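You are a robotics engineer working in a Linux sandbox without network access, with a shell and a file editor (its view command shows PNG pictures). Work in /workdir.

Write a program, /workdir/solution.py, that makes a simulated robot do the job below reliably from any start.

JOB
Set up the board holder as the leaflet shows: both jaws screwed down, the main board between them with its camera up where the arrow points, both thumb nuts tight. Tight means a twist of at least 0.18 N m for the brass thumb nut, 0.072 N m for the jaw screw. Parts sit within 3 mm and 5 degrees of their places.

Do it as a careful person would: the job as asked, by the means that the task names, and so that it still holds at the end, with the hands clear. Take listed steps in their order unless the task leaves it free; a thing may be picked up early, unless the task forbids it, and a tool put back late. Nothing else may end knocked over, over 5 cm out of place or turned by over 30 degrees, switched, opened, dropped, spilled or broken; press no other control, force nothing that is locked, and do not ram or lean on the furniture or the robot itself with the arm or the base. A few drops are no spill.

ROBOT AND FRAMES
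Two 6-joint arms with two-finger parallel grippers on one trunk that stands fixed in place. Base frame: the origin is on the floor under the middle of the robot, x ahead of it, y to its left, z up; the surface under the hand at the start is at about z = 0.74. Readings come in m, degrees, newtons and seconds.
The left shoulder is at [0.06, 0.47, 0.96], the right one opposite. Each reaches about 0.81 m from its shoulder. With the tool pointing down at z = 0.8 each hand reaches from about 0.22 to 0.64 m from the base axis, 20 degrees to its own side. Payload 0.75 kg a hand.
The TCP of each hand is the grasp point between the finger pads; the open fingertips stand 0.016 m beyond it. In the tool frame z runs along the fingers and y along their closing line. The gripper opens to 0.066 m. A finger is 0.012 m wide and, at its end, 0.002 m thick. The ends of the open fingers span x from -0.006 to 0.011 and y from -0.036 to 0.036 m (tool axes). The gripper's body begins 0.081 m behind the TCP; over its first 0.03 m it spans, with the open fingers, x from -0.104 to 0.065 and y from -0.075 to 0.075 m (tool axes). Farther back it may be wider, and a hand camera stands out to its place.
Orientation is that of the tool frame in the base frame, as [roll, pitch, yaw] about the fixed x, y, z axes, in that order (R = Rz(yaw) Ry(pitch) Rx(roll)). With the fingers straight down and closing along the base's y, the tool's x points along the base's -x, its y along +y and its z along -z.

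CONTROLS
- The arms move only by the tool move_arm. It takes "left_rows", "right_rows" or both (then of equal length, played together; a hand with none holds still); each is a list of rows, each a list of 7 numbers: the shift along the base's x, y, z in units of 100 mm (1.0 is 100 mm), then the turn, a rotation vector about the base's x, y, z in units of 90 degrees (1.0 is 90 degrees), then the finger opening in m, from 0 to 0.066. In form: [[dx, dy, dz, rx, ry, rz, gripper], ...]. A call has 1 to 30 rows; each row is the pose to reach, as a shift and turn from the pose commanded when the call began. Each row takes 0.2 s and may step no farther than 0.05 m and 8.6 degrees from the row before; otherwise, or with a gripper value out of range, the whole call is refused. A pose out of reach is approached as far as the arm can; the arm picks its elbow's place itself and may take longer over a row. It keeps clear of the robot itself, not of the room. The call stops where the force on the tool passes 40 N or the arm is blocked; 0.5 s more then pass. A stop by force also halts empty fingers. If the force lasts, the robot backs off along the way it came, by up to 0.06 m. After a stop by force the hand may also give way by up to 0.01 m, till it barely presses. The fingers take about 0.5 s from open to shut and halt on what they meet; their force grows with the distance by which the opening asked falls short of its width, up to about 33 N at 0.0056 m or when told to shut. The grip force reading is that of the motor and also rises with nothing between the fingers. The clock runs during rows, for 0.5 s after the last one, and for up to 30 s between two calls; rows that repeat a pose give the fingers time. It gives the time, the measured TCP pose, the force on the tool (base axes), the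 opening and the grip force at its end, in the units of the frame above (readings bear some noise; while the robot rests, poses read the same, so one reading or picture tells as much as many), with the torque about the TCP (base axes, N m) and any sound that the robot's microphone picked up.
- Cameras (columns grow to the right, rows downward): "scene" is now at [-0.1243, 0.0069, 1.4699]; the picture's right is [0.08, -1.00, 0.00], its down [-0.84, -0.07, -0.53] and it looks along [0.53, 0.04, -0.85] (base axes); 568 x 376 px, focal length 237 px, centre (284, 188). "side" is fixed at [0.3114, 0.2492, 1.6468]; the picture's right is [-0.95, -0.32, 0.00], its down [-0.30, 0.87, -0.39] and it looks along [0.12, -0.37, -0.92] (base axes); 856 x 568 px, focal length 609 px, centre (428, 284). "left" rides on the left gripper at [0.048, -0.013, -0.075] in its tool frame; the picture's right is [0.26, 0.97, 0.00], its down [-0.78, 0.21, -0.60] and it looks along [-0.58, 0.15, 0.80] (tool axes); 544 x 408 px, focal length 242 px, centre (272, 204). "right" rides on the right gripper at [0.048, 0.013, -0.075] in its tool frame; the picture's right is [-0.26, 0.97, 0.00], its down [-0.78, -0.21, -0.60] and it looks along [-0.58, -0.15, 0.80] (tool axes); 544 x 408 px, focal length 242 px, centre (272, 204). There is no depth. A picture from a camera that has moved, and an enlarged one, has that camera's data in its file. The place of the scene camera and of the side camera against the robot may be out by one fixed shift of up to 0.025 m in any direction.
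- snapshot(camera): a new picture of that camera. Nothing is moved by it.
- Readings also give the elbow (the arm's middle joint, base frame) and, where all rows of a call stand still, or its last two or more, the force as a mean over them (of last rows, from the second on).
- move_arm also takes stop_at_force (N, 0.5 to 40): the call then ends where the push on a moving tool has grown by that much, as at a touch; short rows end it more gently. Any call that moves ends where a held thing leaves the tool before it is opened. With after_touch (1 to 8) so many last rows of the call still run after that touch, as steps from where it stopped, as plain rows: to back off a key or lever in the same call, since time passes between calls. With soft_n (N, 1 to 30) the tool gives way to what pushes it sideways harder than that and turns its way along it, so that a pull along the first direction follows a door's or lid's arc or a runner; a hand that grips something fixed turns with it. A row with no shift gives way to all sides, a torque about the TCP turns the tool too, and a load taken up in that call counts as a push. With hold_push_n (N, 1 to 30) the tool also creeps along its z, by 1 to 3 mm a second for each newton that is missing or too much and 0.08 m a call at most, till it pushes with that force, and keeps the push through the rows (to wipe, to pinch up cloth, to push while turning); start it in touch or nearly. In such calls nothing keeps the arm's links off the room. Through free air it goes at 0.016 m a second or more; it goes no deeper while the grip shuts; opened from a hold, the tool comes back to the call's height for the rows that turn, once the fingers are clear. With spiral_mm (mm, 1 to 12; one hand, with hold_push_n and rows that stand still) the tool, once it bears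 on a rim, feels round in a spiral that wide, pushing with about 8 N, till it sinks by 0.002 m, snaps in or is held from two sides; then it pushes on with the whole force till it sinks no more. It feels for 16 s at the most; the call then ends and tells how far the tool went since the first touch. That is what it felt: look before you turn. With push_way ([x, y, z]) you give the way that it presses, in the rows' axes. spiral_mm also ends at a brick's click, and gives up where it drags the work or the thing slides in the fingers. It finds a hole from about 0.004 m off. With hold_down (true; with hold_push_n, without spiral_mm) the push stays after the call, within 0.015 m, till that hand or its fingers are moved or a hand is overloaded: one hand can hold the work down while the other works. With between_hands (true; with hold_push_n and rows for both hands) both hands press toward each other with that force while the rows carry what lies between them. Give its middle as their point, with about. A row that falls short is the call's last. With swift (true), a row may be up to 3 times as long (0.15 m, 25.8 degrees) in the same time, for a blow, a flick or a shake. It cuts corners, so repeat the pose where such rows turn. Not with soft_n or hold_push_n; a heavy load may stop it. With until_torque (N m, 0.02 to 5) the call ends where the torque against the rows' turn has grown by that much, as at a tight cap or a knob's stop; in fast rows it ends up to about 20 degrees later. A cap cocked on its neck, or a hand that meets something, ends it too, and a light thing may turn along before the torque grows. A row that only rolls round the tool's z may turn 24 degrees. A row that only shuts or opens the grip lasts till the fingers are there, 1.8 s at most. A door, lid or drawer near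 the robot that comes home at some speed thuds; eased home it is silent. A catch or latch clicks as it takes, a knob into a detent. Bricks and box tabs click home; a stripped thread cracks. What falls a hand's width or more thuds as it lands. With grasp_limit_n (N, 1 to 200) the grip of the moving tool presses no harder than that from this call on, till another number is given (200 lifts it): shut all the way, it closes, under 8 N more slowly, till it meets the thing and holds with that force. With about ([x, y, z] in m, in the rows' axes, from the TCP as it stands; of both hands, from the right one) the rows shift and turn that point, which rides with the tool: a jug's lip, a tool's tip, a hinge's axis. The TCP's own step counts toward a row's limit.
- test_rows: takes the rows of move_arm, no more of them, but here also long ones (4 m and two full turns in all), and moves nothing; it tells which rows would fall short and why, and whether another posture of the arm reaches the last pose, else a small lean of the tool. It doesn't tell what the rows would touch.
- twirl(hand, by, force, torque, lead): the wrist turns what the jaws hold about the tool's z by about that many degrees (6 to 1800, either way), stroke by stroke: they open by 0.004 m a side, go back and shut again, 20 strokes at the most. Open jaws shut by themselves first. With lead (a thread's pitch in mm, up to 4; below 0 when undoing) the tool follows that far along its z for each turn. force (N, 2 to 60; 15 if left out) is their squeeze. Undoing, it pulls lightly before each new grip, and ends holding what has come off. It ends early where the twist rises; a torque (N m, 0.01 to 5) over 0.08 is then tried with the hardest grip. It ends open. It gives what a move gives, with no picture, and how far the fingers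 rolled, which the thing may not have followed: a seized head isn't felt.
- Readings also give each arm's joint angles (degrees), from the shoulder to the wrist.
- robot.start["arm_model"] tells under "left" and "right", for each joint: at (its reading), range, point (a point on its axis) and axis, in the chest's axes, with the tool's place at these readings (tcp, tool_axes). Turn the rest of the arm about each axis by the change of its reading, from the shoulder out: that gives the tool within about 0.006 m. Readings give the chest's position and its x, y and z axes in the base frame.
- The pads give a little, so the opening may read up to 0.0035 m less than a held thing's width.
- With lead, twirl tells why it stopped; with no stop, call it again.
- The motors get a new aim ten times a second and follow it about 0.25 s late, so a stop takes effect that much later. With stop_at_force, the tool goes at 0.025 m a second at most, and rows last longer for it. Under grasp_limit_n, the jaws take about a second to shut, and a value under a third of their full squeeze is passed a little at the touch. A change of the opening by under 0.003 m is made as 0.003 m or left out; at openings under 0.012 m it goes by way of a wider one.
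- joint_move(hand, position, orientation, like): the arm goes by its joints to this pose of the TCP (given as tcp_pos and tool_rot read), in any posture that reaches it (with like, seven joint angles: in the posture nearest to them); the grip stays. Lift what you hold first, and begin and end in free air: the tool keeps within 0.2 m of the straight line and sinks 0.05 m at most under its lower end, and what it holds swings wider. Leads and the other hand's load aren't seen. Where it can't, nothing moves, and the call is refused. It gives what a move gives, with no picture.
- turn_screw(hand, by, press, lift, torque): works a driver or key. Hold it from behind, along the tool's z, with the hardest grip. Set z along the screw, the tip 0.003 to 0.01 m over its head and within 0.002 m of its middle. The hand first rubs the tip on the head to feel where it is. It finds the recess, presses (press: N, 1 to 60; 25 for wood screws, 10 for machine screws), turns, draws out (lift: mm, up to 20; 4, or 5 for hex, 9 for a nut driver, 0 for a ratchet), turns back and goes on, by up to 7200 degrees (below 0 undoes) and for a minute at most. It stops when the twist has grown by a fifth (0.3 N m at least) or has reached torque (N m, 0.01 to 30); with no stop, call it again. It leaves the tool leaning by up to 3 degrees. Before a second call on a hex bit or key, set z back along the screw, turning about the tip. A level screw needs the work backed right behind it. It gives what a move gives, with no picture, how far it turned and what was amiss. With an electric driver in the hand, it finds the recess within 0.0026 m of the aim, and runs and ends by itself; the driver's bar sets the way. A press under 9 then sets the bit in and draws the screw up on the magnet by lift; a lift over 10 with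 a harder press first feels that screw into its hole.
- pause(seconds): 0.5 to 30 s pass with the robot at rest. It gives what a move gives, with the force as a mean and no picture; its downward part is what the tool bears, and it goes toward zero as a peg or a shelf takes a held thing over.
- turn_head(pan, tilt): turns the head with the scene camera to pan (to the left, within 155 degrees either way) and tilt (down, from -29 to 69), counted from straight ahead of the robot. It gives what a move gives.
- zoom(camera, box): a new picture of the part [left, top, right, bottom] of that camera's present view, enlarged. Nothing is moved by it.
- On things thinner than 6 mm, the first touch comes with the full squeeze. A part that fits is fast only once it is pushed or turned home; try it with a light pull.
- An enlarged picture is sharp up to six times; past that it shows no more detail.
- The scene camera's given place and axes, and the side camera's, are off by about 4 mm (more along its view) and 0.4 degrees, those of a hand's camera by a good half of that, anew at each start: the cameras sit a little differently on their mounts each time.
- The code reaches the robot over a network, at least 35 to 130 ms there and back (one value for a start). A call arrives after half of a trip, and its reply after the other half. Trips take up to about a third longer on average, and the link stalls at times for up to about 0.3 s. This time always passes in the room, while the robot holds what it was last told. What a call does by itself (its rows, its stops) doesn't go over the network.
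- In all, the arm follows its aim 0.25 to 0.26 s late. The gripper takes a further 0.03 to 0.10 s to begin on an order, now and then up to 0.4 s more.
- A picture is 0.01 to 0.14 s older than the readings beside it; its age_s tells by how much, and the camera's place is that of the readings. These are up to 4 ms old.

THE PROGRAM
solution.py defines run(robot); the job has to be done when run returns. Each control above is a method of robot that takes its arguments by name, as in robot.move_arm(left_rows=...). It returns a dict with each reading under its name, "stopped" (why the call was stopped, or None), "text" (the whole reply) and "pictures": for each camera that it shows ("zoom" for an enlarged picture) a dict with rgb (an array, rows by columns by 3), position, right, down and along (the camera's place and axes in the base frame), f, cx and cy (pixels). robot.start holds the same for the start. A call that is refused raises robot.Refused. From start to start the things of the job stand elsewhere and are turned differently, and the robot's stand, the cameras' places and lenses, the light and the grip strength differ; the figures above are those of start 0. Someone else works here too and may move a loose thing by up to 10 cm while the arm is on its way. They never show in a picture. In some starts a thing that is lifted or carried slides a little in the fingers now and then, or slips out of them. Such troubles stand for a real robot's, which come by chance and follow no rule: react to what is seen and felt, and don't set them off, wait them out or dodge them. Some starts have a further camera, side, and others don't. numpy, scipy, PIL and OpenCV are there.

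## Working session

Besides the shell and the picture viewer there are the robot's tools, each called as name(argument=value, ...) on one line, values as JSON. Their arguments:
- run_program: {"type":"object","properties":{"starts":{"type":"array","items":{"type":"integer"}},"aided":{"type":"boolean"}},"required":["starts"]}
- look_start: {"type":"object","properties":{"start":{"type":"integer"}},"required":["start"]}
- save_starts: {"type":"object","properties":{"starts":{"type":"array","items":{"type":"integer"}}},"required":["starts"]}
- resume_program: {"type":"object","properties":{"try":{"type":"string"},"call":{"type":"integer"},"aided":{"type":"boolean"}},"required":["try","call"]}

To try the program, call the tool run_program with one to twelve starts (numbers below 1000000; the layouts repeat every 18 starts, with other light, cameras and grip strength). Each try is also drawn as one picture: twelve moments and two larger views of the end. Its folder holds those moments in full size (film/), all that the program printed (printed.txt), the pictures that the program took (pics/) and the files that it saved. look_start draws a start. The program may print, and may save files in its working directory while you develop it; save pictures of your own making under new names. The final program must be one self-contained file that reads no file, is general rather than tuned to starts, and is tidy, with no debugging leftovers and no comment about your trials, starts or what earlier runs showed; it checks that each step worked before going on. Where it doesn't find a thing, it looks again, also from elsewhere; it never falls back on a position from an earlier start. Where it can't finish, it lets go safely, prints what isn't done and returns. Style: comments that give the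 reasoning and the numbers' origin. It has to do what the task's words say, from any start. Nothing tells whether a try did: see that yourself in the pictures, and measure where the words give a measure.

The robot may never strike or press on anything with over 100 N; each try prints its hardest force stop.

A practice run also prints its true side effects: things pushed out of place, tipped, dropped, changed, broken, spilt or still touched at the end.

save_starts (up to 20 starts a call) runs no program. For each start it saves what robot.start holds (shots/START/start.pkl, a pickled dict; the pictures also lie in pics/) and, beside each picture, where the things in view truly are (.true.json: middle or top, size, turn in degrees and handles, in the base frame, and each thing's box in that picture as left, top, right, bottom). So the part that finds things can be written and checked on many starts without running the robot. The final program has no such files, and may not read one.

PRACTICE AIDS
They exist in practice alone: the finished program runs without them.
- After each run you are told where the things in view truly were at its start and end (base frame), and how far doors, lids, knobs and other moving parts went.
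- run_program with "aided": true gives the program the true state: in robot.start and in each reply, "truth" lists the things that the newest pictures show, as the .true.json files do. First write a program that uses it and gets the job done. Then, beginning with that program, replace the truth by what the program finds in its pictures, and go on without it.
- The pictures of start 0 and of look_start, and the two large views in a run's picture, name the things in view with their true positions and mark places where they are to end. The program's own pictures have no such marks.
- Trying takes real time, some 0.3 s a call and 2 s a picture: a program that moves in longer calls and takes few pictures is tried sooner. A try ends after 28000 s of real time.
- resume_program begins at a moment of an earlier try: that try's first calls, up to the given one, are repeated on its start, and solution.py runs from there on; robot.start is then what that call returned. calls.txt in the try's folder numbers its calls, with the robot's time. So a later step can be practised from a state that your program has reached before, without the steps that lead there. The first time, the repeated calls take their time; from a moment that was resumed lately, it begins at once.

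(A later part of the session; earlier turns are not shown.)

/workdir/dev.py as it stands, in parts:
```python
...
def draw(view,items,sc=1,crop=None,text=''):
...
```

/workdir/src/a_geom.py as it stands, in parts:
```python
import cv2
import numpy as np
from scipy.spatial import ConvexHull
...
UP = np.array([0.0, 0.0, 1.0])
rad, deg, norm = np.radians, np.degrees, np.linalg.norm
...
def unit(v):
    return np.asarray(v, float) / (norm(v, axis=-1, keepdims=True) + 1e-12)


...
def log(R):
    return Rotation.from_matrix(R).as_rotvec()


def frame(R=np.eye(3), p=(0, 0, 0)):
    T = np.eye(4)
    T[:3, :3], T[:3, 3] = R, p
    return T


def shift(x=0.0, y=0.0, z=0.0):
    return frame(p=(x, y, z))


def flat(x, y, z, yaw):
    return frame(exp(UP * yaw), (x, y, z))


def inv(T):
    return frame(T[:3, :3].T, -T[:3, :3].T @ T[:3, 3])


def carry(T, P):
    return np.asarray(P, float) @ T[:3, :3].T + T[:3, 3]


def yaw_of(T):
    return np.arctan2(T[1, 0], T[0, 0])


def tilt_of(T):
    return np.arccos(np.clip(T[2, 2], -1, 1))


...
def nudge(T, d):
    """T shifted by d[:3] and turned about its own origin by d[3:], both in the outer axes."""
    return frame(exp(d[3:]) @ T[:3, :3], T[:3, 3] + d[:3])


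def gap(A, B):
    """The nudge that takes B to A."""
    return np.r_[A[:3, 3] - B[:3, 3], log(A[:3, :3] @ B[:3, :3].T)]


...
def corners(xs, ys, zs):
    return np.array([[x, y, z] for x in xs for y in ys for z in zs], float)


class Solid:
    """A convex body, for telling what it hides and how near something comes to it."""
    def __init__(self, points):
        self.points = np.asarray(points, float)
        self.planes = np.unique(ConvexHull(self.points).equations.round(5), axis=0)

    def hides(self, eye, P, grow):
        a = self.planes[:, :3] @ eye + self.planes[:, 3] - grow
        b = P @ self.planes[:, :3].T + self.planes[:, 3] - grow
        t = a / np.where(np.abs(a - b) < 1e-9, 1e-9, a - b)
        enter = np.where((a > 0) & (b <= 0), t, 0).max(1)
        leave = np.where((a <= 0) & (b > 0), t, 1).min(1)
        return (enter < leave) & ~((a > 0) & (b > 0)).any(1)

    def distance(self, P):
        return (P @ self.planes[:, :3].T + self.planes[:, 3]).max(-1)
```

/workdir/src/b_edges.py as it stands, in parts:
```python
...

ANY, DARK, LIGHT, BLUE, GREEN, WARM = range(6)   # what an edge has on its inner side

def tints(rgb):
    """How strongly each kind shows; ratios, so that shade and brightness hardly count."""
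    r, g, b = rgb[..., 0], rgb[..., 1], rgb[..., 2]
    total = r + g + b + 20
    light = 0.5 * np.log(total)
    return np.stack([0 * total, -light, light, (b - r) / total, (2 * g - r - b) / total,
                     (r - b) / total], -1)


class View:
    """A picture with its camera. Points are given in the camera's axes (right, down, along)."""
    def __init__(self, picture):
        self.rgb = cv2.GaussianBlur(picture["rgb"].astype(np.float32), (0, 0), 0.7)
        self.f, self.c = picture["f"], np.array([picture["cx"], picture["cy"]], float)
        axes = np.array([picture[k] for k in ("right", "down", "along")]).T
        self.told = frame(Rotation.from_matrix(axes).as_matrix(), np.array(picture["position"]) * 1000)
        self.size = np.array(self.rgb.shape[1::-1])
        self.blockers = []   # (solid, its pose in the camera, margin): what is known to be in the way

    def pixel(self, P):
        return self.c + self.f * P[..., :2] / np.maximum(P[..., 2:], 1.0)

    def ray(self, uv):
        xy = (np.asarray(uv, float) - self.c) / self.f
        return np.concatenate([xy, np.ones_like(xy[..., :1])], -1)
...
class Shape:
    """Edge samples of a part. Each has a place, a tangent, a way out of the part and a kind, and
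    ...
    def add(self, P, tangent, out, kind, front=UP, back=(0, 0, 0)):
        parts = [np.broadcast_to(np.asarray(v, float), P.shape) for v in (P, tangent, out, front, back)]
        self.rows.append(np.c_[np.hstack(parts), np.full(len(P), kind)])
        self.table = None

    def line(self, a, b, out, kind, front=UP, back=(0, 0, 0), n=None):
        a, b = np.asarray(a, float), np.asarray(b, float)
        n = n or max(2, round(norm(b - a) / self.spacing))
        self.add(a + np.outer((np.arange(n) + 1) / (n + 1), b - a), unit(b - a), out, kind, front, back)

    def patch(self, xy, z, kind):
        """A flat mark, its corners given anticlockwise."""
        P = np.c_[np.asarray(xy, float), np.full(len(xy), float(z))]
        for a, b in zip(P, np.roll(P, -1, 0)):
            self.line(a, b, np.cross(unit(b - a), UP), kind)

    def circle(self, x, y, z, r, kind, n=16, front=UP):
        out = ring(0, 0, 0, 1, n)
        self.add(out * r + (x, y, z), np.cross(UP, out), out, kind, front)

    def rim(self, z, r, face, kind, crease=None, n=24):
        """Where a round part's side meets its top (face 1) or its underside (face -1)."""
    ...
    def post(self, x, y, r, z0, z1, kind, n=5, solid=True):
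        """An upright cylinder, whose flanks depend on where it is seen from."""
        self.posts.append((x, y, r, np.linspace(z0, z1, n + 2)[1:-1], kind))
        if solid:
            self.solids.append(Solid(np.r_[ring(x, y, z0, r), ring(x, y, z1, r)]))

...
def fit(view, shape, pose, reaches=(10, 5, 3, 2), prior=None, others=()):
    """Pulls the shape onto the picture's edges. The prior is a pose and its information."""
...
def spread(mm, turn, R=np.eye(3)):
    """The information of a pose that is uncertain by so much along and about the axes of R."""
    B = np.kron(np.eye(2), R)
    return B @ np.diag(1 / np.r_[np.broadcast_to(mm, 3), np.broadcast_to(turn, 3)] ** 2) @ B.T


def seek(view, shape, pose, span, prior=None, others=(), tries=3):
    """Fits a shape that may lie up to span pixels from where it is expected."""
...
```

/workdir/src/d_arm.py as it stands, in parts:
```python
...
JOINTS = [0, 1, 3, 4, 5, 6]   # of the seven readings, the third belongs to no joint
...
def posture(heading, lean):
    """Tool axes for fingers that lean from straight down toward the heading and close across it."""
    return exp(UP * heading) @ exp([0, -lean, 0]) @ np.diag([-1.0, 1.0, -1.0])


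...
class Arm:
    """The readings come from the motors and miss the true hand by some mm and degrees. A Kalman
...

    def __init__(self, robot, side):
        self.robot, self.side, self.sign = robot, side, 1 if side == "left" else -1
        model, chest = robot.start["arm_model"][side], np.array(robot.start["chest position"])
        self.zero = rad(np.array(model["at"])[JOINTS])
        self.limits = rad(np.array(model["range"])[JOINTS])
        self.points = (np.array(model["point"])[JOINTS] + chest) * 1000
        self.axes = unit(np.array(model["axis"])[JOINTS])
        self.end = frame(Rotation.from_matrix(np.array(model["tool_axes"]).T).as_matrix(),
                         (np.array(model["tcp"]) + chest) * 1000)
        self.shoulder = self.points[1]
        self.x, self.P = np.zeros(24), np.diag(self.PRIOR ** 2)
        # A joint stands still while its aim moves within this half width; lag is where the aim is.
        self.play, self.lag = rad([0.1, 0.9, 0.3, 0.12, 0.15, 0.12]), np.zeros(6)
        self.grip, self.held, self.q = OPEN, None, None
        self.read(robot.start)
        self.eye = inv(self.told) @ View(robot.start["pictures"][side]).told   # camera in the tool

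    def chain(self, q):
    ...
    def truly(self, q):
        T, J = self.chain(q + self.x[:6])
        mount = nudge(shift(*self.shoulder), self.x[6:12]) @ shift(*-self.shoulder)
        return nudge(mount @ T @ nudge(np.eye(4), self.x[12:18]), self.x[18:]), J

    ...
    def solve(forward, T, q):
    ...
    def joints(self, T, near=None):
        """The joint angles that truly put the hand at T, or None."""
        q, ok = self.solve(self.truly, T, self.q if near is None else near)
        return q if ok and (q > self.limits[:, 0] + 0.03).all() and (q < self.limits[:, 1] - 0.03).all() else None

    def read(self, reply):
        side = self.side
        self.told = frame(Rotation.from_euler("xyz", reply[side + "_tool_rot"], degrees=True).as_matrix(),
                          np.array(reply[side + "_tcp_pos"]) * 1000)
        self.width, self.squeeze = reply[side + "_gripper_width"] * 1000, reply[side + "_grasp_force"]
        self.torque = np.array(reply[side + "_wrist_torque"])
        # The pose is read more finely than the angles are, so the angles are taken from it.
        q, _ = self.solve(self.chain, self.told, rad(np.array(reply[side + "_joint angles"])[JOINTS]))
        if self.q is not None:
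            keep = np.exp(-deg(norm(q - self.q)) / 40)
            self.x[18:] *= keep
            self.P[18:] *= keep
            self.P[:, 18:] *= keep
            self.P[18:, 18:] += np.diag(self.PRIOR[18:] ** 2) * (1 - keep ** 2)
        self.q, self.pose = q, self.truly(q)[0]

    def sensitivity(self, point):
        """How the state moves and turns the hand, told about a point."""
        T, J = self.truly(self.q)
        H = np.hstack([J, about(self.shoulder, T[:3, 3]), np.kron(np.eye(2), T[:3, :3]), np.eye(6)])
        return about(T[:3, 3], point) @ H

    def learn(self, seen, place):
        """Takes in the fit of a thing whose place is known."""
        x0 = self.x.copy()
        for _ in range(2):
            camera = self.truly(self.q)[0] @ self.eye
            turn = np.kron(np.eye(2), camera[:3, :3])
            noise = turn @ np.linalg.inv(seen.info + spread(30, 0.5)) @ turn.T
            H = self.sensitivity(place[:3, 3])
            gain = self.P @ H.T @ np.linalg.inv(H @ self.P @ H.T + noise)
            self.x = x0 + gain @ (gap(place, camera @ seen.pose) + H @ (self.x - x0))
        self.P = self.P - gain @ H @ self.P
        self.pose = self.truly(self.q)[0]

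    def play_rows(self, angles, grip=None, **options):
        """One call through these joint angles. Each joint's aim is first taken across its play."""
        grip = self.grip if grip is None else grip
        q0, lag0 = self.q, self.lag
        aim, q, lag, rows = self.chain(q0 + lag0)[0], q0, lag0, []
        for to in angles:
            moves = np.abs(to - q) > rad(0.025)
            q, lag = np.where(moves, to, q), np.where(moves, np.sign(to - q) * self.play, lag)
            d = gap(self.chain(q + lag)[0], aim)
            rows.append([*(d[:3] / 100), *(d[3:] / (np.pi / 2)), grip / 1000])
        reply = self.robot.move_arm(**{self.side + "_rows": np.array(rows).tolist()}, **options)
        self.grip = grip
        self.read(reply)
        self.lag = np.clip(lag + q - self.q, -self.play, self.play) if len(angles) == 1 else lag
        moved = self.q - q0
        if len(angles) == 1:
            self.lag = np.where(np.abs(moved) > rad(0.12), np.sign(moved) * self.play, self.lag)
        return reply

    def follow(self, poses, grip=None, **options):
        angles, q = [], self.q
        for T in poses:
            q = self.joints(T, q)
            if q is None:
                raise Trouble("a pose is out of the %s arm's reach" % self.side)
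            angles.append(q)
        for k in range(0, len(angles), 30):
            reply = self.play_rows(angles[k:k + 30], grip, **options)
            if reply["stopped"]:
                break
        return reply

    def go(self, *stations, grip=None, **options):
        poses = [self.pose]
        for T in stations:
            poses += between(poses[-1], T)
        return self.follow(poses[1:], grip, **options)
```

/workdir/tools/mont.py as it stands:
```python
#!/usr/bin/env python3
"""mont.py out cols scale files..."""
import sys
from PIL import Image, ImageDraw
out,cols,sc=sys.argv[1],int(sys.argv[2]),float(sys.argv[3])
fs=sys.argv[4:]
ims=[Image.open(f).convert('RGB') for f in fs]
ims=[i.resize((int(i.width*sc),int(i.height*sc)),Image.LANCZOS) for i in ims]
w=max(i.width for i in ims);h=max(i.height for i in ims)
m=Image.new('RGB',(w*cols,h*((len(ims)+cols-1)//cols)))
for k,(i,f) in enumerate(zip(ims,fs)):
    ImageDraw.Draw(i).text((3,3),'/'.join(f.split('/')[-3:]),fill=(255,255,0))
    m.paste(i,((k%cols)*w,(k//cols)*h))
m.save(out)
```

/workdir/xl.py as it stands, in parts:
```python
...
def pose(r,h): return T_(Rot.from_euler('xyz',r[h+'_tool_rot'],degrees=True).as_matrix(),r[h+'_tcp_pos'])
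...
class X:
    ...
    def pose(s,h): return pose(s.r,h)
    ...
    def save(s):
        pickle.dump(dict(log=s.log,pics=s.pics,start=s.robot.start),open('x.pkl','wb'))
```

View /tmp/a.png

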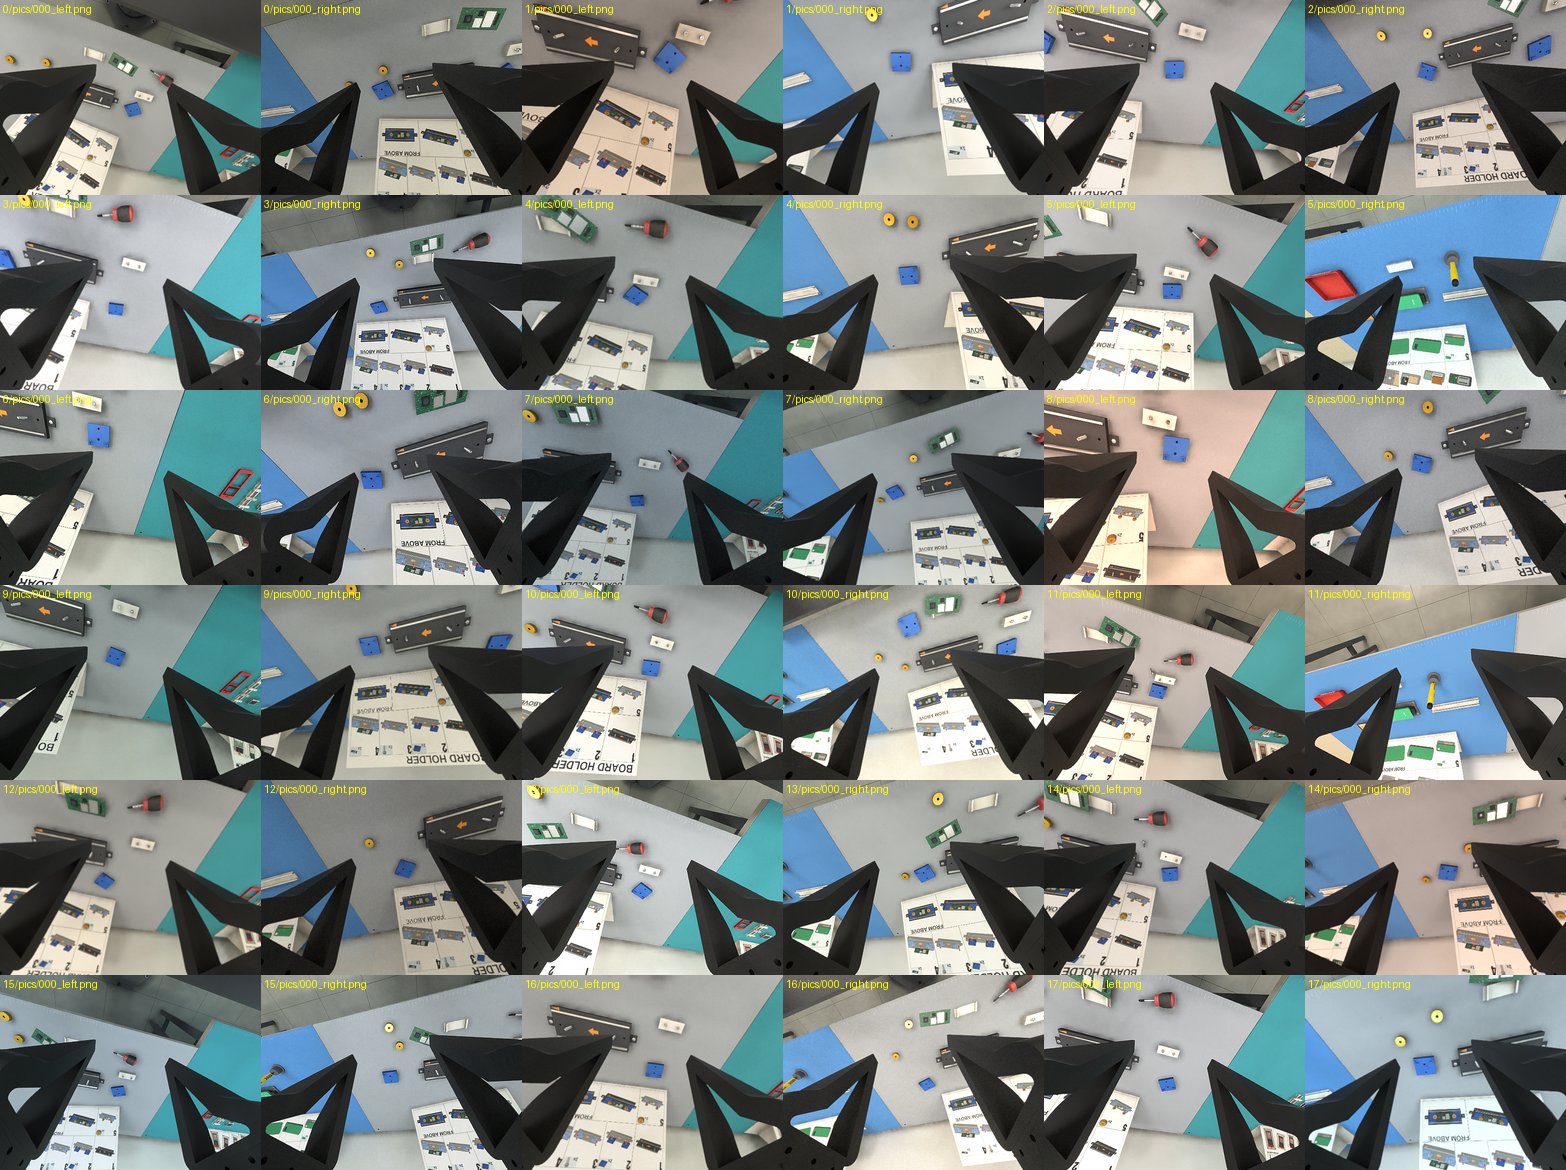

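```bash
cd /workdir; cat > src/c_parts.py <<'E'
# ----------------------------------------------------------------------------------------------
# The parts and the gripper, measured in close-ups. Each part stands on its own z = 0.
# ----------------------------------------------------------------------------------------------

TABLE = 740.0                  # height of the bench, from the task
PLATE, JAW_HIGH = 13.8, 12.0   # top of the holder's plate; thickness of a jaw
STUD_X, STUD_TOP, HOLE_X = 60.0, 41.0, 88.0
JAW_X = 69.0                   # a seated jaw's middle; its holes lie 9 inward and 19 outward of that
DECK = PLATE + JAW_HIGH        # what the board, the nuts and the screws' heads come to lie on
NUT_R, NUT_HIGH = 14.0, 13.0
SHANK, HEAD, SHANK_R, HEAD_R = 18.0, 4.0, 2.5, 4.5
BLOCK_HIGH, BLOCK_X = 14.0, 18.0
TIP = np.array([2.5, 0.0, 16.0])   # midway between the fingertips, in the tool frame


def holder_shape():
    """The bolted base, with x along its arrow."""
    s = Shape()
    s.solids.append(Solid(corners((-104, 104), (-45, 45), (0, PLATE))))
    for k in (1, -1):
        side, end = np.array([0, k, 0]), np.array([k, 0, 0])
        # The plate's far edge counts only from over 33 degrees up; lower, the rail hides it.
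        for y, z, *edge in ((44.9, PLATE, side, DARK, unit(UP + 0.65 * side), side),
                            (44.9, 0, side - UP, DARK, side), (36.65, 17.8, side, LIGHT),
                            (32.4, 17.8, -side, LIGHT, UP, -side)):
            s.line((-97, k * y, z), (97, k * y, z), *edge, n=50)
        for y0, y1 in ((-45, -14), (14, 45)):
            s.line((k * 103.9, y0, PLATE), (k * 103.9, y1, PLATE), end, DARK, UP, end)
            s.line((k * 103.9, y0, 0), (k * 103.9, y1, 0), end - UP, DARK, end)
        s.solids.append(Solid(corners((-100, 100), (k * 32, k * 36.6), (PLATE, 17.8))))
        s.circle(k * HOLE_X, 0, PLATE, 2.72, DARK)
        s.post(k * STUD_X, 0, 3, PLATE + 2, STUD_TOP - 2, LIGHT, 8)
        s.circle(k * STUD_X, 0, STUD_TOP, 2, ANY, 10)
        s.box(sorted((k * 103, k * 126)), (-12, 12), (0, 3), DARK, crease=None, foot=False, inset=2)
        s.circle(k * 116, 0, 6.4, 4.55, LIGHT)
    s.patch([(-13.6, -4.6), (0, -4.6), (0, -11), (13.85, 0), (0, 11), (0, 4.6), (-13.6, 4.6)], 14.1, WARM)
    s.patch([(82, -44.5), (98.7, -40.9), (82, -37.3)], 14.1, WARM)
    return s


def jaw_shape():
    """A jaw, with x from its brackets toward its screw hole."""
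    s = Shape(1.5)
    s.box((-29, 29), (-30, 30), (0, JAW_HIGH), BLUE)
    s.circle(STUD_X - JAW_X, 0, JAW_HIGH, 3.5, DARK, 20)
    s.circle(HOLE_X - JAW_X, 0, JAW_HIGH, 2.9, DARK, 20)
    for k in (1, -1):
        s.solids.append(Solid(corners((-26, -14), (k * 15, k * 27), (JAW_HIGH, JAW_HIGH + 4))))
    return s


def board_shape():
    """The main board, with x toward its camera: the sheet, two shields, camera, chip and socket."""
    s = Shape(1.5)
    s.box((-50, 50), (-22, 22), (0, 1), GREEN, crease=None, inset=3)
    for xs, ys, top, kind in (((-30, -8), (-16, 16), 2.4, BARE), ((-4, 14), (-1, 17), 2.4, BARE),
                              ((22, 38), (-8, 8), 4.2, DARK), ((-3, 9), (-17, -6), 1.8, DARK),
                              ((-41, -35), (-12, 12), 1.5, DARK)):
        s.box(xs, ys, (1, top), kind, crease=None, foot=kind == DARK)
    return s


def nut_shape():
    s = Shape()
    # The knurl's ribs reach the full radius; the rims average 0.35 less.
    s.rim(NUT_HIGH, NUT_R - 0.35, 1, WARM, ANY, 56)
    s.rim(0, NUT_R - 0.35, -1, WARM, None, 56)
    s.post(0, 0, NUT_R - 0.1, 0, NUT_HIGH, WARM, 6)
    s.circle(0, 0, NUT_HIGH, 3.28, DARK, 24)
    return s


def screw_shape():
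    """A screw, standing on its tip. Bright steel mirrors its surroundings, so any edge counts."""
    s = Shape()
    s.post(0, 0, SHANK_R, 0.5, SHANK, ANY, 16)
    s.post(0, 0, HEAD_R, SHANK, SHANK + HEAD - 1, ANY, 4)
    s.rim(SHANK, HEAD_R, -1, ANY, None, 20)
    s.rim(SHANK + HEAD - 0.5, HEAD_R - 0.3, 1, ANY, None, 20)
    s.rim(0.3, SHANK_R - 0.2, -1, ANY, None, 12)
    return s


def block_shape():
    s = Shape(1.5)
    s.box((-35, 35), (-14, 14), (0, BLOCK_HIGH), LIGHT, foot=False)
    return s


def finger_corners(k, opening, z):
    """Section of a finger at z, down to 26 behind its tip. The pads toe in by 5.8 degrees."""
    t = (TIP[2] - z) / 26
    xs, ys = (-2.5 - 9.45 * t, 7.5 + 4.65 * t), opening / 2 + np.array([-0.2 + 2.65 * t, 1.5 + 12.55 * t])
    return np.array([[xs[i], k * ys[j], z] for i, j in ((0, 0), (1, 0), (1, 1), (0, 1))])


def fingers_shape(opening):
    s = Shape()
    for k in (1, -1):
        tip, root = finger_corners(k, opening, TIP[2]), finger_corners(k, opening, -10)
        faces = unit(np.cross(np.roll(tip, -1, 0) - tip, root - tip))
        faces *= np.sign(((tip - np.r_[tip, root].mean(0)) * faces).sum(1))[:, None]
        for i in range(4):
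            a, b = faces[i], faces[i - 1]
            s.line(tip[i], root[i], a + b, DARK, a, b, n=24)
            s.line(tip[i], root[i], a + b, DARK, b, a, n=24)
            s.line(tip[i], tip[(i + 1) % 4], UP + a, DARK, a, UP, n=3 if i % 2 else 10)
        s.solids.append(Solid(np.r_[tip, root]))
    return s


@functools.lru_cache(None)
def gripper(opening):
    """Fingers with their roots, rail, motor and the two camera housings, in the tool frame."""
    solids = []
    for k in (1, -1):
        ys = k * (opening / 2 + np.array([4.5, 25]))
        solids.append(Solid(np.r_[finger_corners(k, opening, TIP[2]), finger_corners(k, opening, -28)]))
        solids.append(Solid(np.r_[finger_corners(k, opening, -26), corners((-28, 27), ys, (-36, -50)),
                                  corners((-20, 20), ys, (-72,))]))
    return solids + [Solid(corners(*box)) for box in (
        ((-24, 24), (-75, 75), (-98, -72)), ((-32, 32), (-30, 30), (-200, -98)),
        ((45, 65), (-24, 24), (-90, -68)), ((-104, -50), (-24, 24), (-125, -81)))]


HOLDER, JAW, BOARD, NUT, SCREW, BLOCK = (make() for make in (
    holder_shape, jaw_shape, board_shape, nut_shape, screw_shape, block_shape))
E
python3 - <<'E'
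s=open('/workdir/src/b_edges.py').read()
s=s.replace("ANY, DARK, LIGHT, BLUE, GREEN, WARM = range(6)","ANY, DARK, LIGHT, BLUE, GREEN, WARM, BARE = range(7)")
s=s.replace('''    light = 0.5 * np.log(total)
    return np.stack([0 * total, -light, light, (b - r) / total, (2 * g - r - b) / total,
                     (r - b) / total], -1)''','''    light, blue, green = 0.5 * np.log(total), (b - r) / total, (2 * g - r - b) / total
    return np.stack([0 * total, -light, light, blue, green, -blue, -green], -1)''')
open('/workdir/src/b_edges.py','w').write(s)
s=open('/workdir/src/a_geom.py').read()
s=s.replace("import cv2\n","import functools\n\nimport cv2\n")
s=s.replace('''        self.planes = np.unique(ConvexHull(self.points).equations.round(5), axis=0)
''','''        self.planes = np.unique(ConvexHull(self.points).equations.round(5), axis=0)
        self.middle = self.points.mean(0)
        self.radius = norm(self.points - self.middle, axis=1).max()

    @functools.cached_property
    def cloud(self):
        """Points along its edges, 5 mm apart at most."""
        pairs = {tuple(sorted(face[[i, i - 1]])) for face in ConvexHull(self.points).simplices for i in range(3)}
        return np.vstack([np.linspace(*self.points[[a, b]], int(norm(self.points[a] - self.points[b]) / 5) + 2)
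                          for a, b in pairs])
''')
s=s.rstrip()+'''


def clearance(solids, A, others, B, enough=15.0):
    """The least distance between two sets of solids at the poses A and B, up to enough."""
    M, least = inv(B) @ A, enough
    for a in solids:
        middle = carry(M, a.middle)
        for b in others:
            if norm(middle - b.middle) - b.radius - a.radius < least and b.distance(middle) - a.radius < least:
                least = min(least, b.distance(carry(M, a.cloud)).min(), a.distance(carry(inv(M), b.cloud)).min())
    return least
'''
open('/workdir/src/a_geom.py','w').write(s)
E
cat > src/e_bench.py <<'E'
# ----------------------------------------------------------------------------------------------
# The bench: what lies where, and looking at it with a hand's camera
# ----------------------------------------------------------------------------------------------


class Thing:
    def __init__(self, name, shape, pose):
        self.name, self.shape, self.pose = name, shape, pose


class Bench:
    def __init__(self, robot):
        self.robot, self.things, self.holder = robot, [], None
        self.arms = [Arm(self, side) for side in ("left", "right")]

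    def call(self, control, **arguments):
        reply = getattr(self.robot, control)(**arguments)
        for arm in self.arms:
            arm.read(reply)
        return reply

    def picture(self, arm, point=None, size=0.0):
        """What the hand's camera sees; enlarged, as far as so many mm round the point stay in."""
        P = None if point is None else carry(inv(arm.pose @ arm.eye), point)
        scale = 1 if P is None else np.clip(arm.lens.size[1] / arm.lens.f * P[2] / size, 1, 6)
        if scale < 1.15:
            view = View(self.call("snapshot", camera=arm.side)["pictures"][arm.side])
        else:
            half = arm.lens.size / scale / 2
            middle = np.clip(arm.lens.pixel(P), half, arm.lens.size - half)
            box = np.r_[middle - half, middle + half].round().astype(int).tolist()
            view = View(self.call("zoom", camera=arm.side, box=box)["pictures"]["zoom"])
        view.arm = arm
        view.blockers = [(solid, inv(arm.eye), 0.8) for solid in gripper(round(arm.width))[:4]]
        return view

    def hiders(self, view, but):
        back = inv(view.camera)
        return [(solid, back @ thing.pose, 1.2) for thing in self.things if thing is not but
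                for solid in thing.shape.solids]

    def register(self, view, span=0):
        """Fits the holder in a hand's picture and teaches the arm by it. Tells whether it fitted."""
        arm, place = view.arm, self.holder.pose
        guess, hiders = inv(view.camera) @ place, self.hiders(view, self.holder)
        H = np.kron(np.eye(2), view.camera[:3, :3].T) @ arm.sensitivity(place[:3, 3])
        prior = guess, np.linalg.inv(4 * H @ arm.P @ H.T)
        if span:
            seen = seek(view, HOLDER, guess, span, prior, hiders)
        else:
            seen = fit(view, HOLDER, guess, reaches(view, 3.0), prior, hiders)
        good = seen.share > 0.7 and seen.count > 50
        if good:
            arm.learn(seen, place)
        return good

    def match(self, view, thing, mm, turn, span=0):
        """Fits a thing that lies within about so many mm and radians of where it is thought."""
        guess, hiders = inv(view.camera) @ thing.pose, self.hiders(view, thing)
        prior = guess, spread(mm, turn, view.camera[:3, :3].T)
        if span:
            seen = seek(view, thing.shape, guess, span, prior, hiders)
        else:
            seen = fit(view, thing.shape, guess, reaches(view, np.max(mm) * 1.5), prior, hiders)
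        seen.place = view.camera @ seen.pose
        return seen


def reaches(view, mm):
    """Shrinking searches that begin with so many mm at the fingertips' distance of about 110."""
    first = max(4.0, mm * view.f / 110)
    return np.geomspace(first, 2, int(np.log2(first)) + 2).round()
E
python3 - <<'E'
s=open('/workdir/src/d_arm.py').read()
s=s.replace('''    def __init__(self, robot, side):
        self.robot, self.side, self.sign = robot, side, 1 if side == "left" else -1
        model, chest = robot.start["arm_model"][side], np.array(robot.start["chest position"])''','''    def __init__(self, bench, side):
        self.bench, self.side, self.sign, start = bench, side, 1 if side == "left" else -1, bench.robot.start
        model, chest = start["arm_model"][side], np.array(start["chest position"])''')
s=s.replace('''        self.read(robot.start)
        self.eye = inv(self.told) @ View(robot.start["pictures"][side]).told   # camera in the tool''','''        self.read(start)
        self.lens = View(start["pictures"][side])
        self.eye = inv(self.told) @ self.lens.told   # the camera in the tool frame''')
s=s.replace('''        self.q, self.pose = q, self.truly(q)[0]
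''','''        self.q = q
        self.update()

    def update(self):
        self.pose = self.truly(self.q)[0]
        if self.held:
            self.held.pose = self.pose @ self.hold
''')
s=s.replace('''        self.P = self.P - gain @ H @ self.P
        self.pose = self.truly(self.q)[0]''','''        self.P = self.P - gain @ H @ self.P
        self.update()''')
a=s.index('    def play_rows');b=s.index('    def follow')
s=s[:a]+'''    def play_rows(self, angles, grip=None, **options):
        """One call through these joint angles. A joint that has to turn back first has its aim taken
        across its play; for less than a third of that play, it is not worth it."""
        self.grip = self.grip if grip is None else grip
        aim, q, lag, rows = self.chain(self.q + self.lag)[0], self.q, self.lag, []
        for to in angles:
            moves = (np.abs(to - q) > rad(0.1) * (self.play > rad(0.5))) | ((to - q) * lag > 0)
            q, lag = np.where(moves, to, q), np.where(moves & (to != q), np.sign(to - q) * self.play, lag)
            d = gap(self.chain(q + lag)[0], aim)
            rows.append([*(d[:3] / 100), *(d[3:] / (np.pi / 2)), self.grip / 1000])
        self.lag = lag
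        return self.bench.call("move_arm", **{self.side + "_rows": np.array(rows).tolist()}, **options)

    def stay(self, grip=None, rows=1, **options):
        return self.play_rows([self.q] * rows, grip, **options)

'''+s[b:]
s=s.replace("rad([0.1, 0.9, 0.3, 0.12, 0.15, 0.12])","rad([0.1, 0.85, 0.15, 0.05, 0.05, 0.05])")
open('/workdir/src/d_arm.py','w').write(s)
s=open('/workdir/src/b_edges.py').read()
s=s.replace('''        self.blockers = []   # (solid, its pose in the camera, margin): what is known to be in the way
''','''        self.blockers = []   # (solid, its pose in the camera, margin): what is known to be in the way
        self.arm = None

    @property
    def camera(self):
        return self.arm.pose @ self.arm.eye if self.arm else self.told
''')
open('/workdir/src/b_edges.py','w').write(s)
E
cat >> dev.py <<'E'
LAY={0:(486,-28),1:(387,-78),2:(387,-78),9:(387,-78),3:(536,25),5:(536,25),17:(536,25),4:(537,-127),6:(436,22),7:(536,-78),14:(536,-78),8:(437,-78),10:(437,-28),11:(586,-78),15:(586,-78),12:(486,-77),13:(536,-28),16:(486,73)}
def P6(T): return np.r_[T[:3,3],deg(yaw_of(T)),deg(tilt_of(T))].round(1)
def G6(A,B): return (gap(A,B)*[1,1,1,57.3,57.3,57.3]).round(2)
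_n=[0]
def shot(b,view,things,tag=''):
    _n[0]+=1
    im=draw(view,[(t.shape,inv(view.camera)@t.pose,b.hiders(view,t)) for t in things],text='%d %s'%(_n[0],tag))
    Image.fromarray(im).save('d%03d.jpg'%_n[0],quality=88)
def truth_bench(robot,lay):
    b=Bench(robot);b.holder=Thing('holder',HOLDER,flat(*LAY[lay],TABLE,-np.pi/2));b.things.append(b.holder);seen=set()
    for f in sorted(glob.glob('/workdir/shots/%d/pics/*.true.json'%lay)):
        for t in json.load(open(f))['things']:
            c=np.array(t['centre'])*1000
            if tuple(c) in seen: continue
            seen.add(tuple(c))
            for key,sh,z in(('holder jaw',JAW,TABLE),('thumb nut',NUT,TABLE),('main board',BOARD,c[2]-2),('jaw screw',SCREW,744)):
                if key in t['name']: b.things.append(Thing(key.split()[-1],sh,flat(c[0],c[1],z,rad(t['yaw']))))
    b.things.append(Thing('block',BLOCK,b.holder.pose@shift(-215,-66,0)))
    return b
def fit_eye(b,arm):
    v=b.picture(arm,carry(arm.pose,TIP),110);v.blockers=[];T=inv(arm.eye)
    f=fit(v,fingers_shape(arm.width),T,(24,12,6,3,2),(T,spread(2.5,rad(.3))));print('eye',f.share,G6(inv(f.pose),arm.eye));arm.eye=inv(f.pose)
def aim_at(arm,point,heading,lean,dist=190):
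    R=posture(heading,lean);return frame(R,point-R@(arm.eye[:3,3]+dist*unit([-0.42,arm.sign*0.08,0.9])))
def calib(b,arm):
    p=b.holder.pose[:3,3]+(0,0,14);hd=np.arctan2(*(p-arm.shoulder)[1::-1])
    for k,(dh,ln) in enumerate(((0,20),(35,30),(-35,30))):
        T=aim_at(arm,p,hd+rad(dh),rad(ln),220)
        while arm.joints(T) is None: ln+=4;T=aim_at(arm,p,hd+rad(dh),rad(ln),220)
        arm.go(T)
        if k==0: fit_eye(b,arm)
        v=b.picture(arm);old=arm.pose;print('reg',b.register(v,60 if k==0 else 15),G6(arm.pose,old))
def park(arm): arm.go(nudge(arm.pose,np.r_[0,0,max(0,880-arm.pose[2,3]),0,0,0]),frame(posture(0,0),(300,arm.sign*400,980)))
def tip_at(p,heading,lean):
    R=posture(heading,lean);return frame(R,np.asarray(p)-R@TIP)
def up(T,z): return shift(z=z)@T
E
cat > solution.py <<'E'
exec(open('/workdir/dev.py').read())
def run(robot):
    b=truth_bench(robot,1);L,R=b.arms;park(L);calib(b,R)
    nut=[t for t in b.things if t.name=='nut'][0];hd=rad(45)
    G=lambda:tip_at(nut.pose[:3,3]+(0,0,5),hd,0)
    R.go(up(G(),80),up(G(),40),grip=45)
    v=b.picture(R,nut.pose[:3,3],70);s=b.match(v,nut,(8,8,0.7),(.003,.003,.01),30);print('nut',s.share,G6(s.place,nut.pose));nut.pose=s.place;shot(b,v,[nut],'hover')
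    R.go(up(G(),8));R.go(G());print('at',G6(R.pose,G()))
    v=b.picture(R,nut.pose[:3,3],60);s=b.match(v,nut,(2,2,2),(.003,.003,.01));print('nut',s.share,G6(s.place,nut.pose));nut.pose=s.place;shot(b,v,[nut],'down')
    R.stay(0,5);print('grip',R.width,R.squeeze);R.held,R.hold=nut,inv(R.pose)@nut.pose
    R.go(up(R.pose,50))
    v=b.picture(R,nut.pose[:3,3],60);s=b.match(v,nut,(2,2,2),(.05,.05,.01));print('held',s.share,G6(s.place,nut.pose));R.hold=inv(R.pose)@s.place;R.update();shot(b,v,[nut],'held')
    goal=lambda z:b.holder.pose@flat(STUD_X,0,STUD_TOP+z,yaw_of(nut0)+np.pi/2)@inv(R.hold)
    nut0=nut.pose.copy()
    R.go(goal(30),goal(10))
    for z in(6,3):
        v=b.picture(R);old=R.pose;print('reg',b.register(v),G6(R.pose,old));shot(b,v,[b.holder,nut],'over')
        R.go(goal(z));print('err',G6(R.pose,goal(z)))
    for z in(0,-3,-6):
        R.go(goal(z));v=b.picture(R);b.register(v);print(z,'nut in holder',P6(inv(b.holder.pose)@nut.pose))
    shot(b,v,[b.holder,nut],'on')
    for i in range(6):
        r=b.call('twirl',hand='right',by=360,lead=1.0,torque=0.2)
        print([l for l in r['text'].split('\n') if not l.startswith(('left','right','clock','chest','head'))],r['clock'],R.torque,R.width)
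        R.held=None;R.grip=R.width
        v=b.picture(R);b.register(v);s=b.match(v,nut,(1,1,3),(.03,.03,.01));nut.pose=s.place;print(s.share,'nut in holder',P6(inv(b.holder.pose)@nut.pose),P6(R.pose),[t['centre']+[t['yaw']] for t in b.call('snapshot',camera='right').get('truth',[]) if 'nut' in t['name']]);shot(b,v,[b.holder,nut],'twirl')
E
```

```text
(no output)
```

run_program(starts=[1], aided=true)

```text
start 1: the program crashed; ended at 6 s after 3 calls; force stops 0; side effects: none; picture: runs/014_start1/film.png
truly, at the start (base frame, m): blue holder jaw middle [0.384, 0.107, 0.748], turned 154.0 degrees; blue holder jaw middle [0.445, -0.313, 0.748], turned 163.0 degrees; green main board middle [0.235, -0.072, 0.753], turned -100.0 degrees; jaw screw middle [0.32, 0.155, 0.755], turned -90.0 degrees; jaw screw middle [0.32, 0.119, 0.755], turned -90.0 degrees; brass thumb nut middle [0.291, -0.212, 0.746], turned -53.0 degrees; brass thumb nut middle [0.311, -0.34, 0.746], turned -107.0 degrees; stubby screwdriver middle [0.243, 0.171, 0.756], turned -58.0 degrees; leaflet middle [0.604, -0.029, 0.873], turned -99.0 degrees
truly, at the end (base frame, m): blue holder jaw middle [0.384, 0.107, 0.748], turned 154.0 degrees; blue holder jaw middle [0.445, -0.313, 0.748], turned 163.0 degrees; green main board middle [0.235, -0.072, 0.753], turned -100.0 degrees; jaw screw middle [0.32, 0.155, 0.755], turned -90.0 degrees; jaw screw middle [0.32, 0.119, 0.755], turned -90.0 degrees; brass thumb nut middle [0.291, -0.212, 0.746], turned -53.0 degrees; brass thumb nut middle [0.311, -0.34, 0.746], turned -107.0 degrees; leaflet middle [0.604, -0.029, 0.873], turned -99.0 degrees; stubby screwdriver middle [0.243, 0.171, 0.756], turned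 -58.0 degrees
Traceback (most recent call last):
  File "solution.py", line 3, in run
    b=truth_bench(robot,1);L,R=b.arms;park(L);calib(b,R)
                                              ~~~~~^^^^^
  File "<string>", line 59, in calib
  File "<string>", line 49, in fit_eye
  File "/workdir/src/e_bench.py", line 32, in picture
    view = View(self.call("zoom", camera=arm.side, box=box)["pictures"]["zoom"])
                ~~~~~~~~~^^^^^^^^^^^^^^^^^^^^^^^^^^^^^^^^^^
  File "/workdir/src/e_bench.py", line 19, in call
    arm.read(reply)
    ~~~~~~~~^^^^^^^
  File "/workdir/src/d_arm.py", line 80, in read
    self.told = frame(Rotation.from_euler("xyz", reply[side + "_tool_rot"], degrees=True).as_matrix(),
                                                 ~~~~~^^^^^^^^^^^^^^^^^^^^
KeyError: 'left_tool_rot'
```

```bash
cd /workdir; python3 - <<'E'
s=open('/workdir/src/d_arm.py').read()
a=s.index('    def read(self');b=s.index('    def update')
s=s[:a]+'''    def read(self, reply):
        side = self.side
        self.width, self.squeeze = reply[side + "_gripper_width"] * 1000, reply[side + "_grasp_force"]
        self.torque = np.array(reply[side + "_wrist_torque"])
        self.take(frame(Rotation.from_euler("xyz", reply[side + "_tool_rot"], degrees=True).as_matrix(),
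                        np.array(reply[side + "_tcp_pos"]) * 1000),
                  rad(np.array(reply[side + "_joint angles"])[JOINTS]))

    def take(self, told, angles):
        # The pose is read more finely than the angles are, so the angles are taken from it.
        q, _ = self.solve(self.chain, told, angles)
        if self.q is not None:
            keep = np.exp(-deg(norm(q - self.q)) / 40)
            self.x[18:] *= keep
            self.P[18:] *= keep
            self.P[:, 18:] *= keep
            self.P[18:, 18:] += np.diag(self.PRIOR[18:] ** 2) * (1 - keep ** 2)
        self.told, self.q = told, q
        self.update()

'''+s[b:]
s=s.replace("self.eye = inv(self.told) @ self.lens.told   # the camera in the tool frame","self.eye = self.told_eye = inv(self.told) @ self.lens.told   # the camera in the tool frame")
open('/workdir/src/d_arm.py','w').write(s)
s=open('/workdir/src/e_bench.py').read()
s=s.replace('''        for arm in self.arms:
            arm.read(reply)
''','''        for arm in self.arms if "left_tcp_pos" in reply else ():
            arm.read(reply)
''')
s=s.replace('''        view.arm = arm
''','''        arm.take(view.told @ inv(arm.told_eye), arm.q)   # it may have crept since its last move
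        view.arm = arm
''')
open('/workdir/src/e_bench.py','w').write(s)
E
cat shots/1/pics/000_left.json
```

```text
{"position": [0.3008, 0.0453, 1.0384], "right": [-0.2519, 0.9676, 0.0166], "down": [0.783, 0.1937, 0.5911], "along": [0.5688, 0.1619, -0.8064], "f": 241.8, "cx": 272.0, "cy": 204.0, "age_s": 0.116}
```

run_program(starts=[1], aided=true)

```text
start 1: the program ran to its end; ended at 386 s after 45 calls; force stops 0; side effects: bh nut0 is still touched; picture: runs/015_start1/film.png
truly, at the start (base frame, m): blue holder jaw middle [0.384, 0.107, 0.748], turned 154.0 degrees; blue holder jaw middle [0.445, -0.313, 0.748], turned 163.0 degrees; green main board middle [0.235, -0.072, 0.753], turned -100.0 degrees; jaw screw middle [0.32, 0.155, 0.755], turned -90.0 degrees; jaw screw middle [0.32, 0.119, 0.755], turned -90.0 degrees; brass thumb nut middle [0.291, -0.212, 0.746], turned -53.0 degrees; brass thumb nut middle [0.311, -0.34, 0.746], turned -107.0 degrees; stubby screwdriver middle [0.243, 0.171, 0.756], turned -58.0 degrees; leaflet middle [0.604, -0.029, 0.873], turned -99.0 degrees
truly, at the end (base frame, m): blue holder jaw middle [0.384, 0.107, 0.748], turned 154.0 degrees; blue holder jaw middle [0.445, -0.313, 0.748], turned 163.0 degrees; green main board middle [0.235, -0.072, 0.753], turned -100.0 degrees; jaw screw middle [0.32, 0.155, 0.755], turned -90.0 degrees; jaw screw middle [0.32, 0.119, 0.755], turned -90.0 degrees; brass thumb nut middle [0.385, -0.137, 0.776], turned 69.0 degrees; brass thumb nut middle [0.311, -0.34, 0.746], turned -107.0 degrees; leaflet middle [0.604, -0.029, 0.873], turned -99.0 degrees; stubby screwdriver middle [0.243, 0.171, 0.756], turned -58.0 degrees
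eye 0.9672131147540983 [-1.17  0.09  1.46  0.18  0.08  0.17]
reg True [ 0.73 -1.8   1.17  0.6  -0.58 -0.85]
reg True [-0.82  0.92 -2.09 -0.34  0.59 -0.25]
reg True [ 0.41  0.51 -0.54 -0.15  0.01  0.03]
nut 0.6435643564356436 [ 1.79 -0.22 -0.45 -0.01  0.08 -0.  ]
at [-1.16 -2.31 -2.   -0.3   0.28 -0.01]
nut 0.3888888888888889 [ 0.18  0.15 -0.88  0.01  0.01 -0.  ]
grip 26.700000000000003 29.5
held 0.4148936170212766 [ 1.42 -0.27 -0.01  0.25 -1.73 -0.  ]
reg True [-0.31 -0.45  0.66 -0.07 -0.12 -0.06]
err [ 2.21  2.11 -0.18  0.1  -0.06 -0.06]
reg True [-0.63  0.01 -0.8  -0.13 -0.13 -0.13]
err [ 3.08  2.03  3.61  0.62 -0.67  0.01]
0 nut in holder [61.   0.1 40.2 36.9  0.1]
-3 nut in holder [59.7  0.6 38.8 36.8  0.2]
-6 nut in holder [60.  -0.  34.  36.9  0.2]
['fingers rolled: 302.0', 'strokes: 8'] 85.9 [-0.18  0.23 -0.05] 62.7
0.7685185185185185 nut in holder [  61.2   -0.7   30.5 -111.3    3.1] [ 388.5 -137.2  791.    76.9  177.1] [[0.385, -0.137, 0.779, -1.0], [0.311, -0.34, 0.746, -107.0]]
['fingers rolled: 360.0', 'strokes: 4'] 127.4 [ 0.13 -0.22  0.02] 62.7
0.7962962962962963 nut in holder [  61.1   -0.6   29.8 -111.3    3.3] [ 388.1 -136.4  790.6   78.5  177.1] [[0.385, -0.137, 0.778, 2.0], [0.311, -0.34, 0.746, -107.0]]
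['fingers rolled: 251.0', 'strokes: 4'] 188.0 [-0.09  0.2   0.  ] 65.8
0.7798165137614679 nut in holder [  61.4   -0.6   28.7 -111.3    3.5] [ 389.7 -135.4  792.9   69.2  177.1] [[0.385, -0.137, 0.777, 112.0], [0.311, -0.34, 0.746, -107.0]]
['fingers rolled: 182.0', 'strokes: 4'] 259.7 [ 0.02 -0.27  0.08] 65.3
0.7207207207207207 nut in holder [  61.    -0.8   29.4 -111.3    4. ] [ 388.9 -132.5  775.4   46.1  176.5] [[0.385, -0.138, 0.777, -74.0], [0.311, -0.34, 0.746, -107.0]]
['fingers rolled: 226.0', 'strokes: 3'] 330.5 [ 0.01 -0.22  0.  ] 65.0
0.6756756756756757 nut in holder [  61.5   -0.6   27.7 -111.3    3.1] [ 383.5 -129.8  772.9   67.9  175.6] [[0.385, -0.137, 0.776, 81.0], [0.311, -0.34, 0.746, -107.0]]
['fingers rolled: 13.0', 'strokes: 1', 'stopped: the grip shut on nothing'] 385.8 [ 0.34 -0.23 -0.06] 26.599999999999998
0.6176470588235294 nut in holder [  60.6    0.3   28.6 -111.3    2.3] [ 387.3 -136.5  771.6  143.2  175.6] [[0.385, -0.137, 0.776, 69.0], [0.311, -0.34, 0.746, -107.0]]
```

```bash
cd /workdir; rm -f /tmp/a.png; python3 tools/mont.py /tmp/a.png 4 0.75 runs/015_start1/d0*.jpg; cat runs/015_start1/calls.txt | cut -c1-150 | tail -32
```

```text
14 17.5 s move_arm
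15 18.5 s move_arm
16 18.5 s zoom
17 20.4 s move_arm
18 20.4 s snapshot
19 21.2 s move_arm
20 21.3 s snapshot
21 22.1 s move_arm
22 22.9 s move_arm
23 23.0 s snapshot
24 23.8 s move_arm
25 23.8 s snapshot
26 24.6 s move_arm
27 24.7 s snapshot
28 85.9 s twirl
29 86.0 s snapshot
30 86.1 s snapshot
31 127.4 s twirl
32 127.5 s snapshot
33 127.6 s snapshot
34 188.0 s twirl
35 188.0 s snapshot
36 188.1 s snapshot
37 259.7 s twirl
38 259.7 s snapshot
39 259.9 s snapshot
40 330.5 s twirl
41 330.5 s snapshot
42 330.7 s snapshot
43 385.8 s twirl
44 385.9 s snapshot
45 386.0 s snapshot
```

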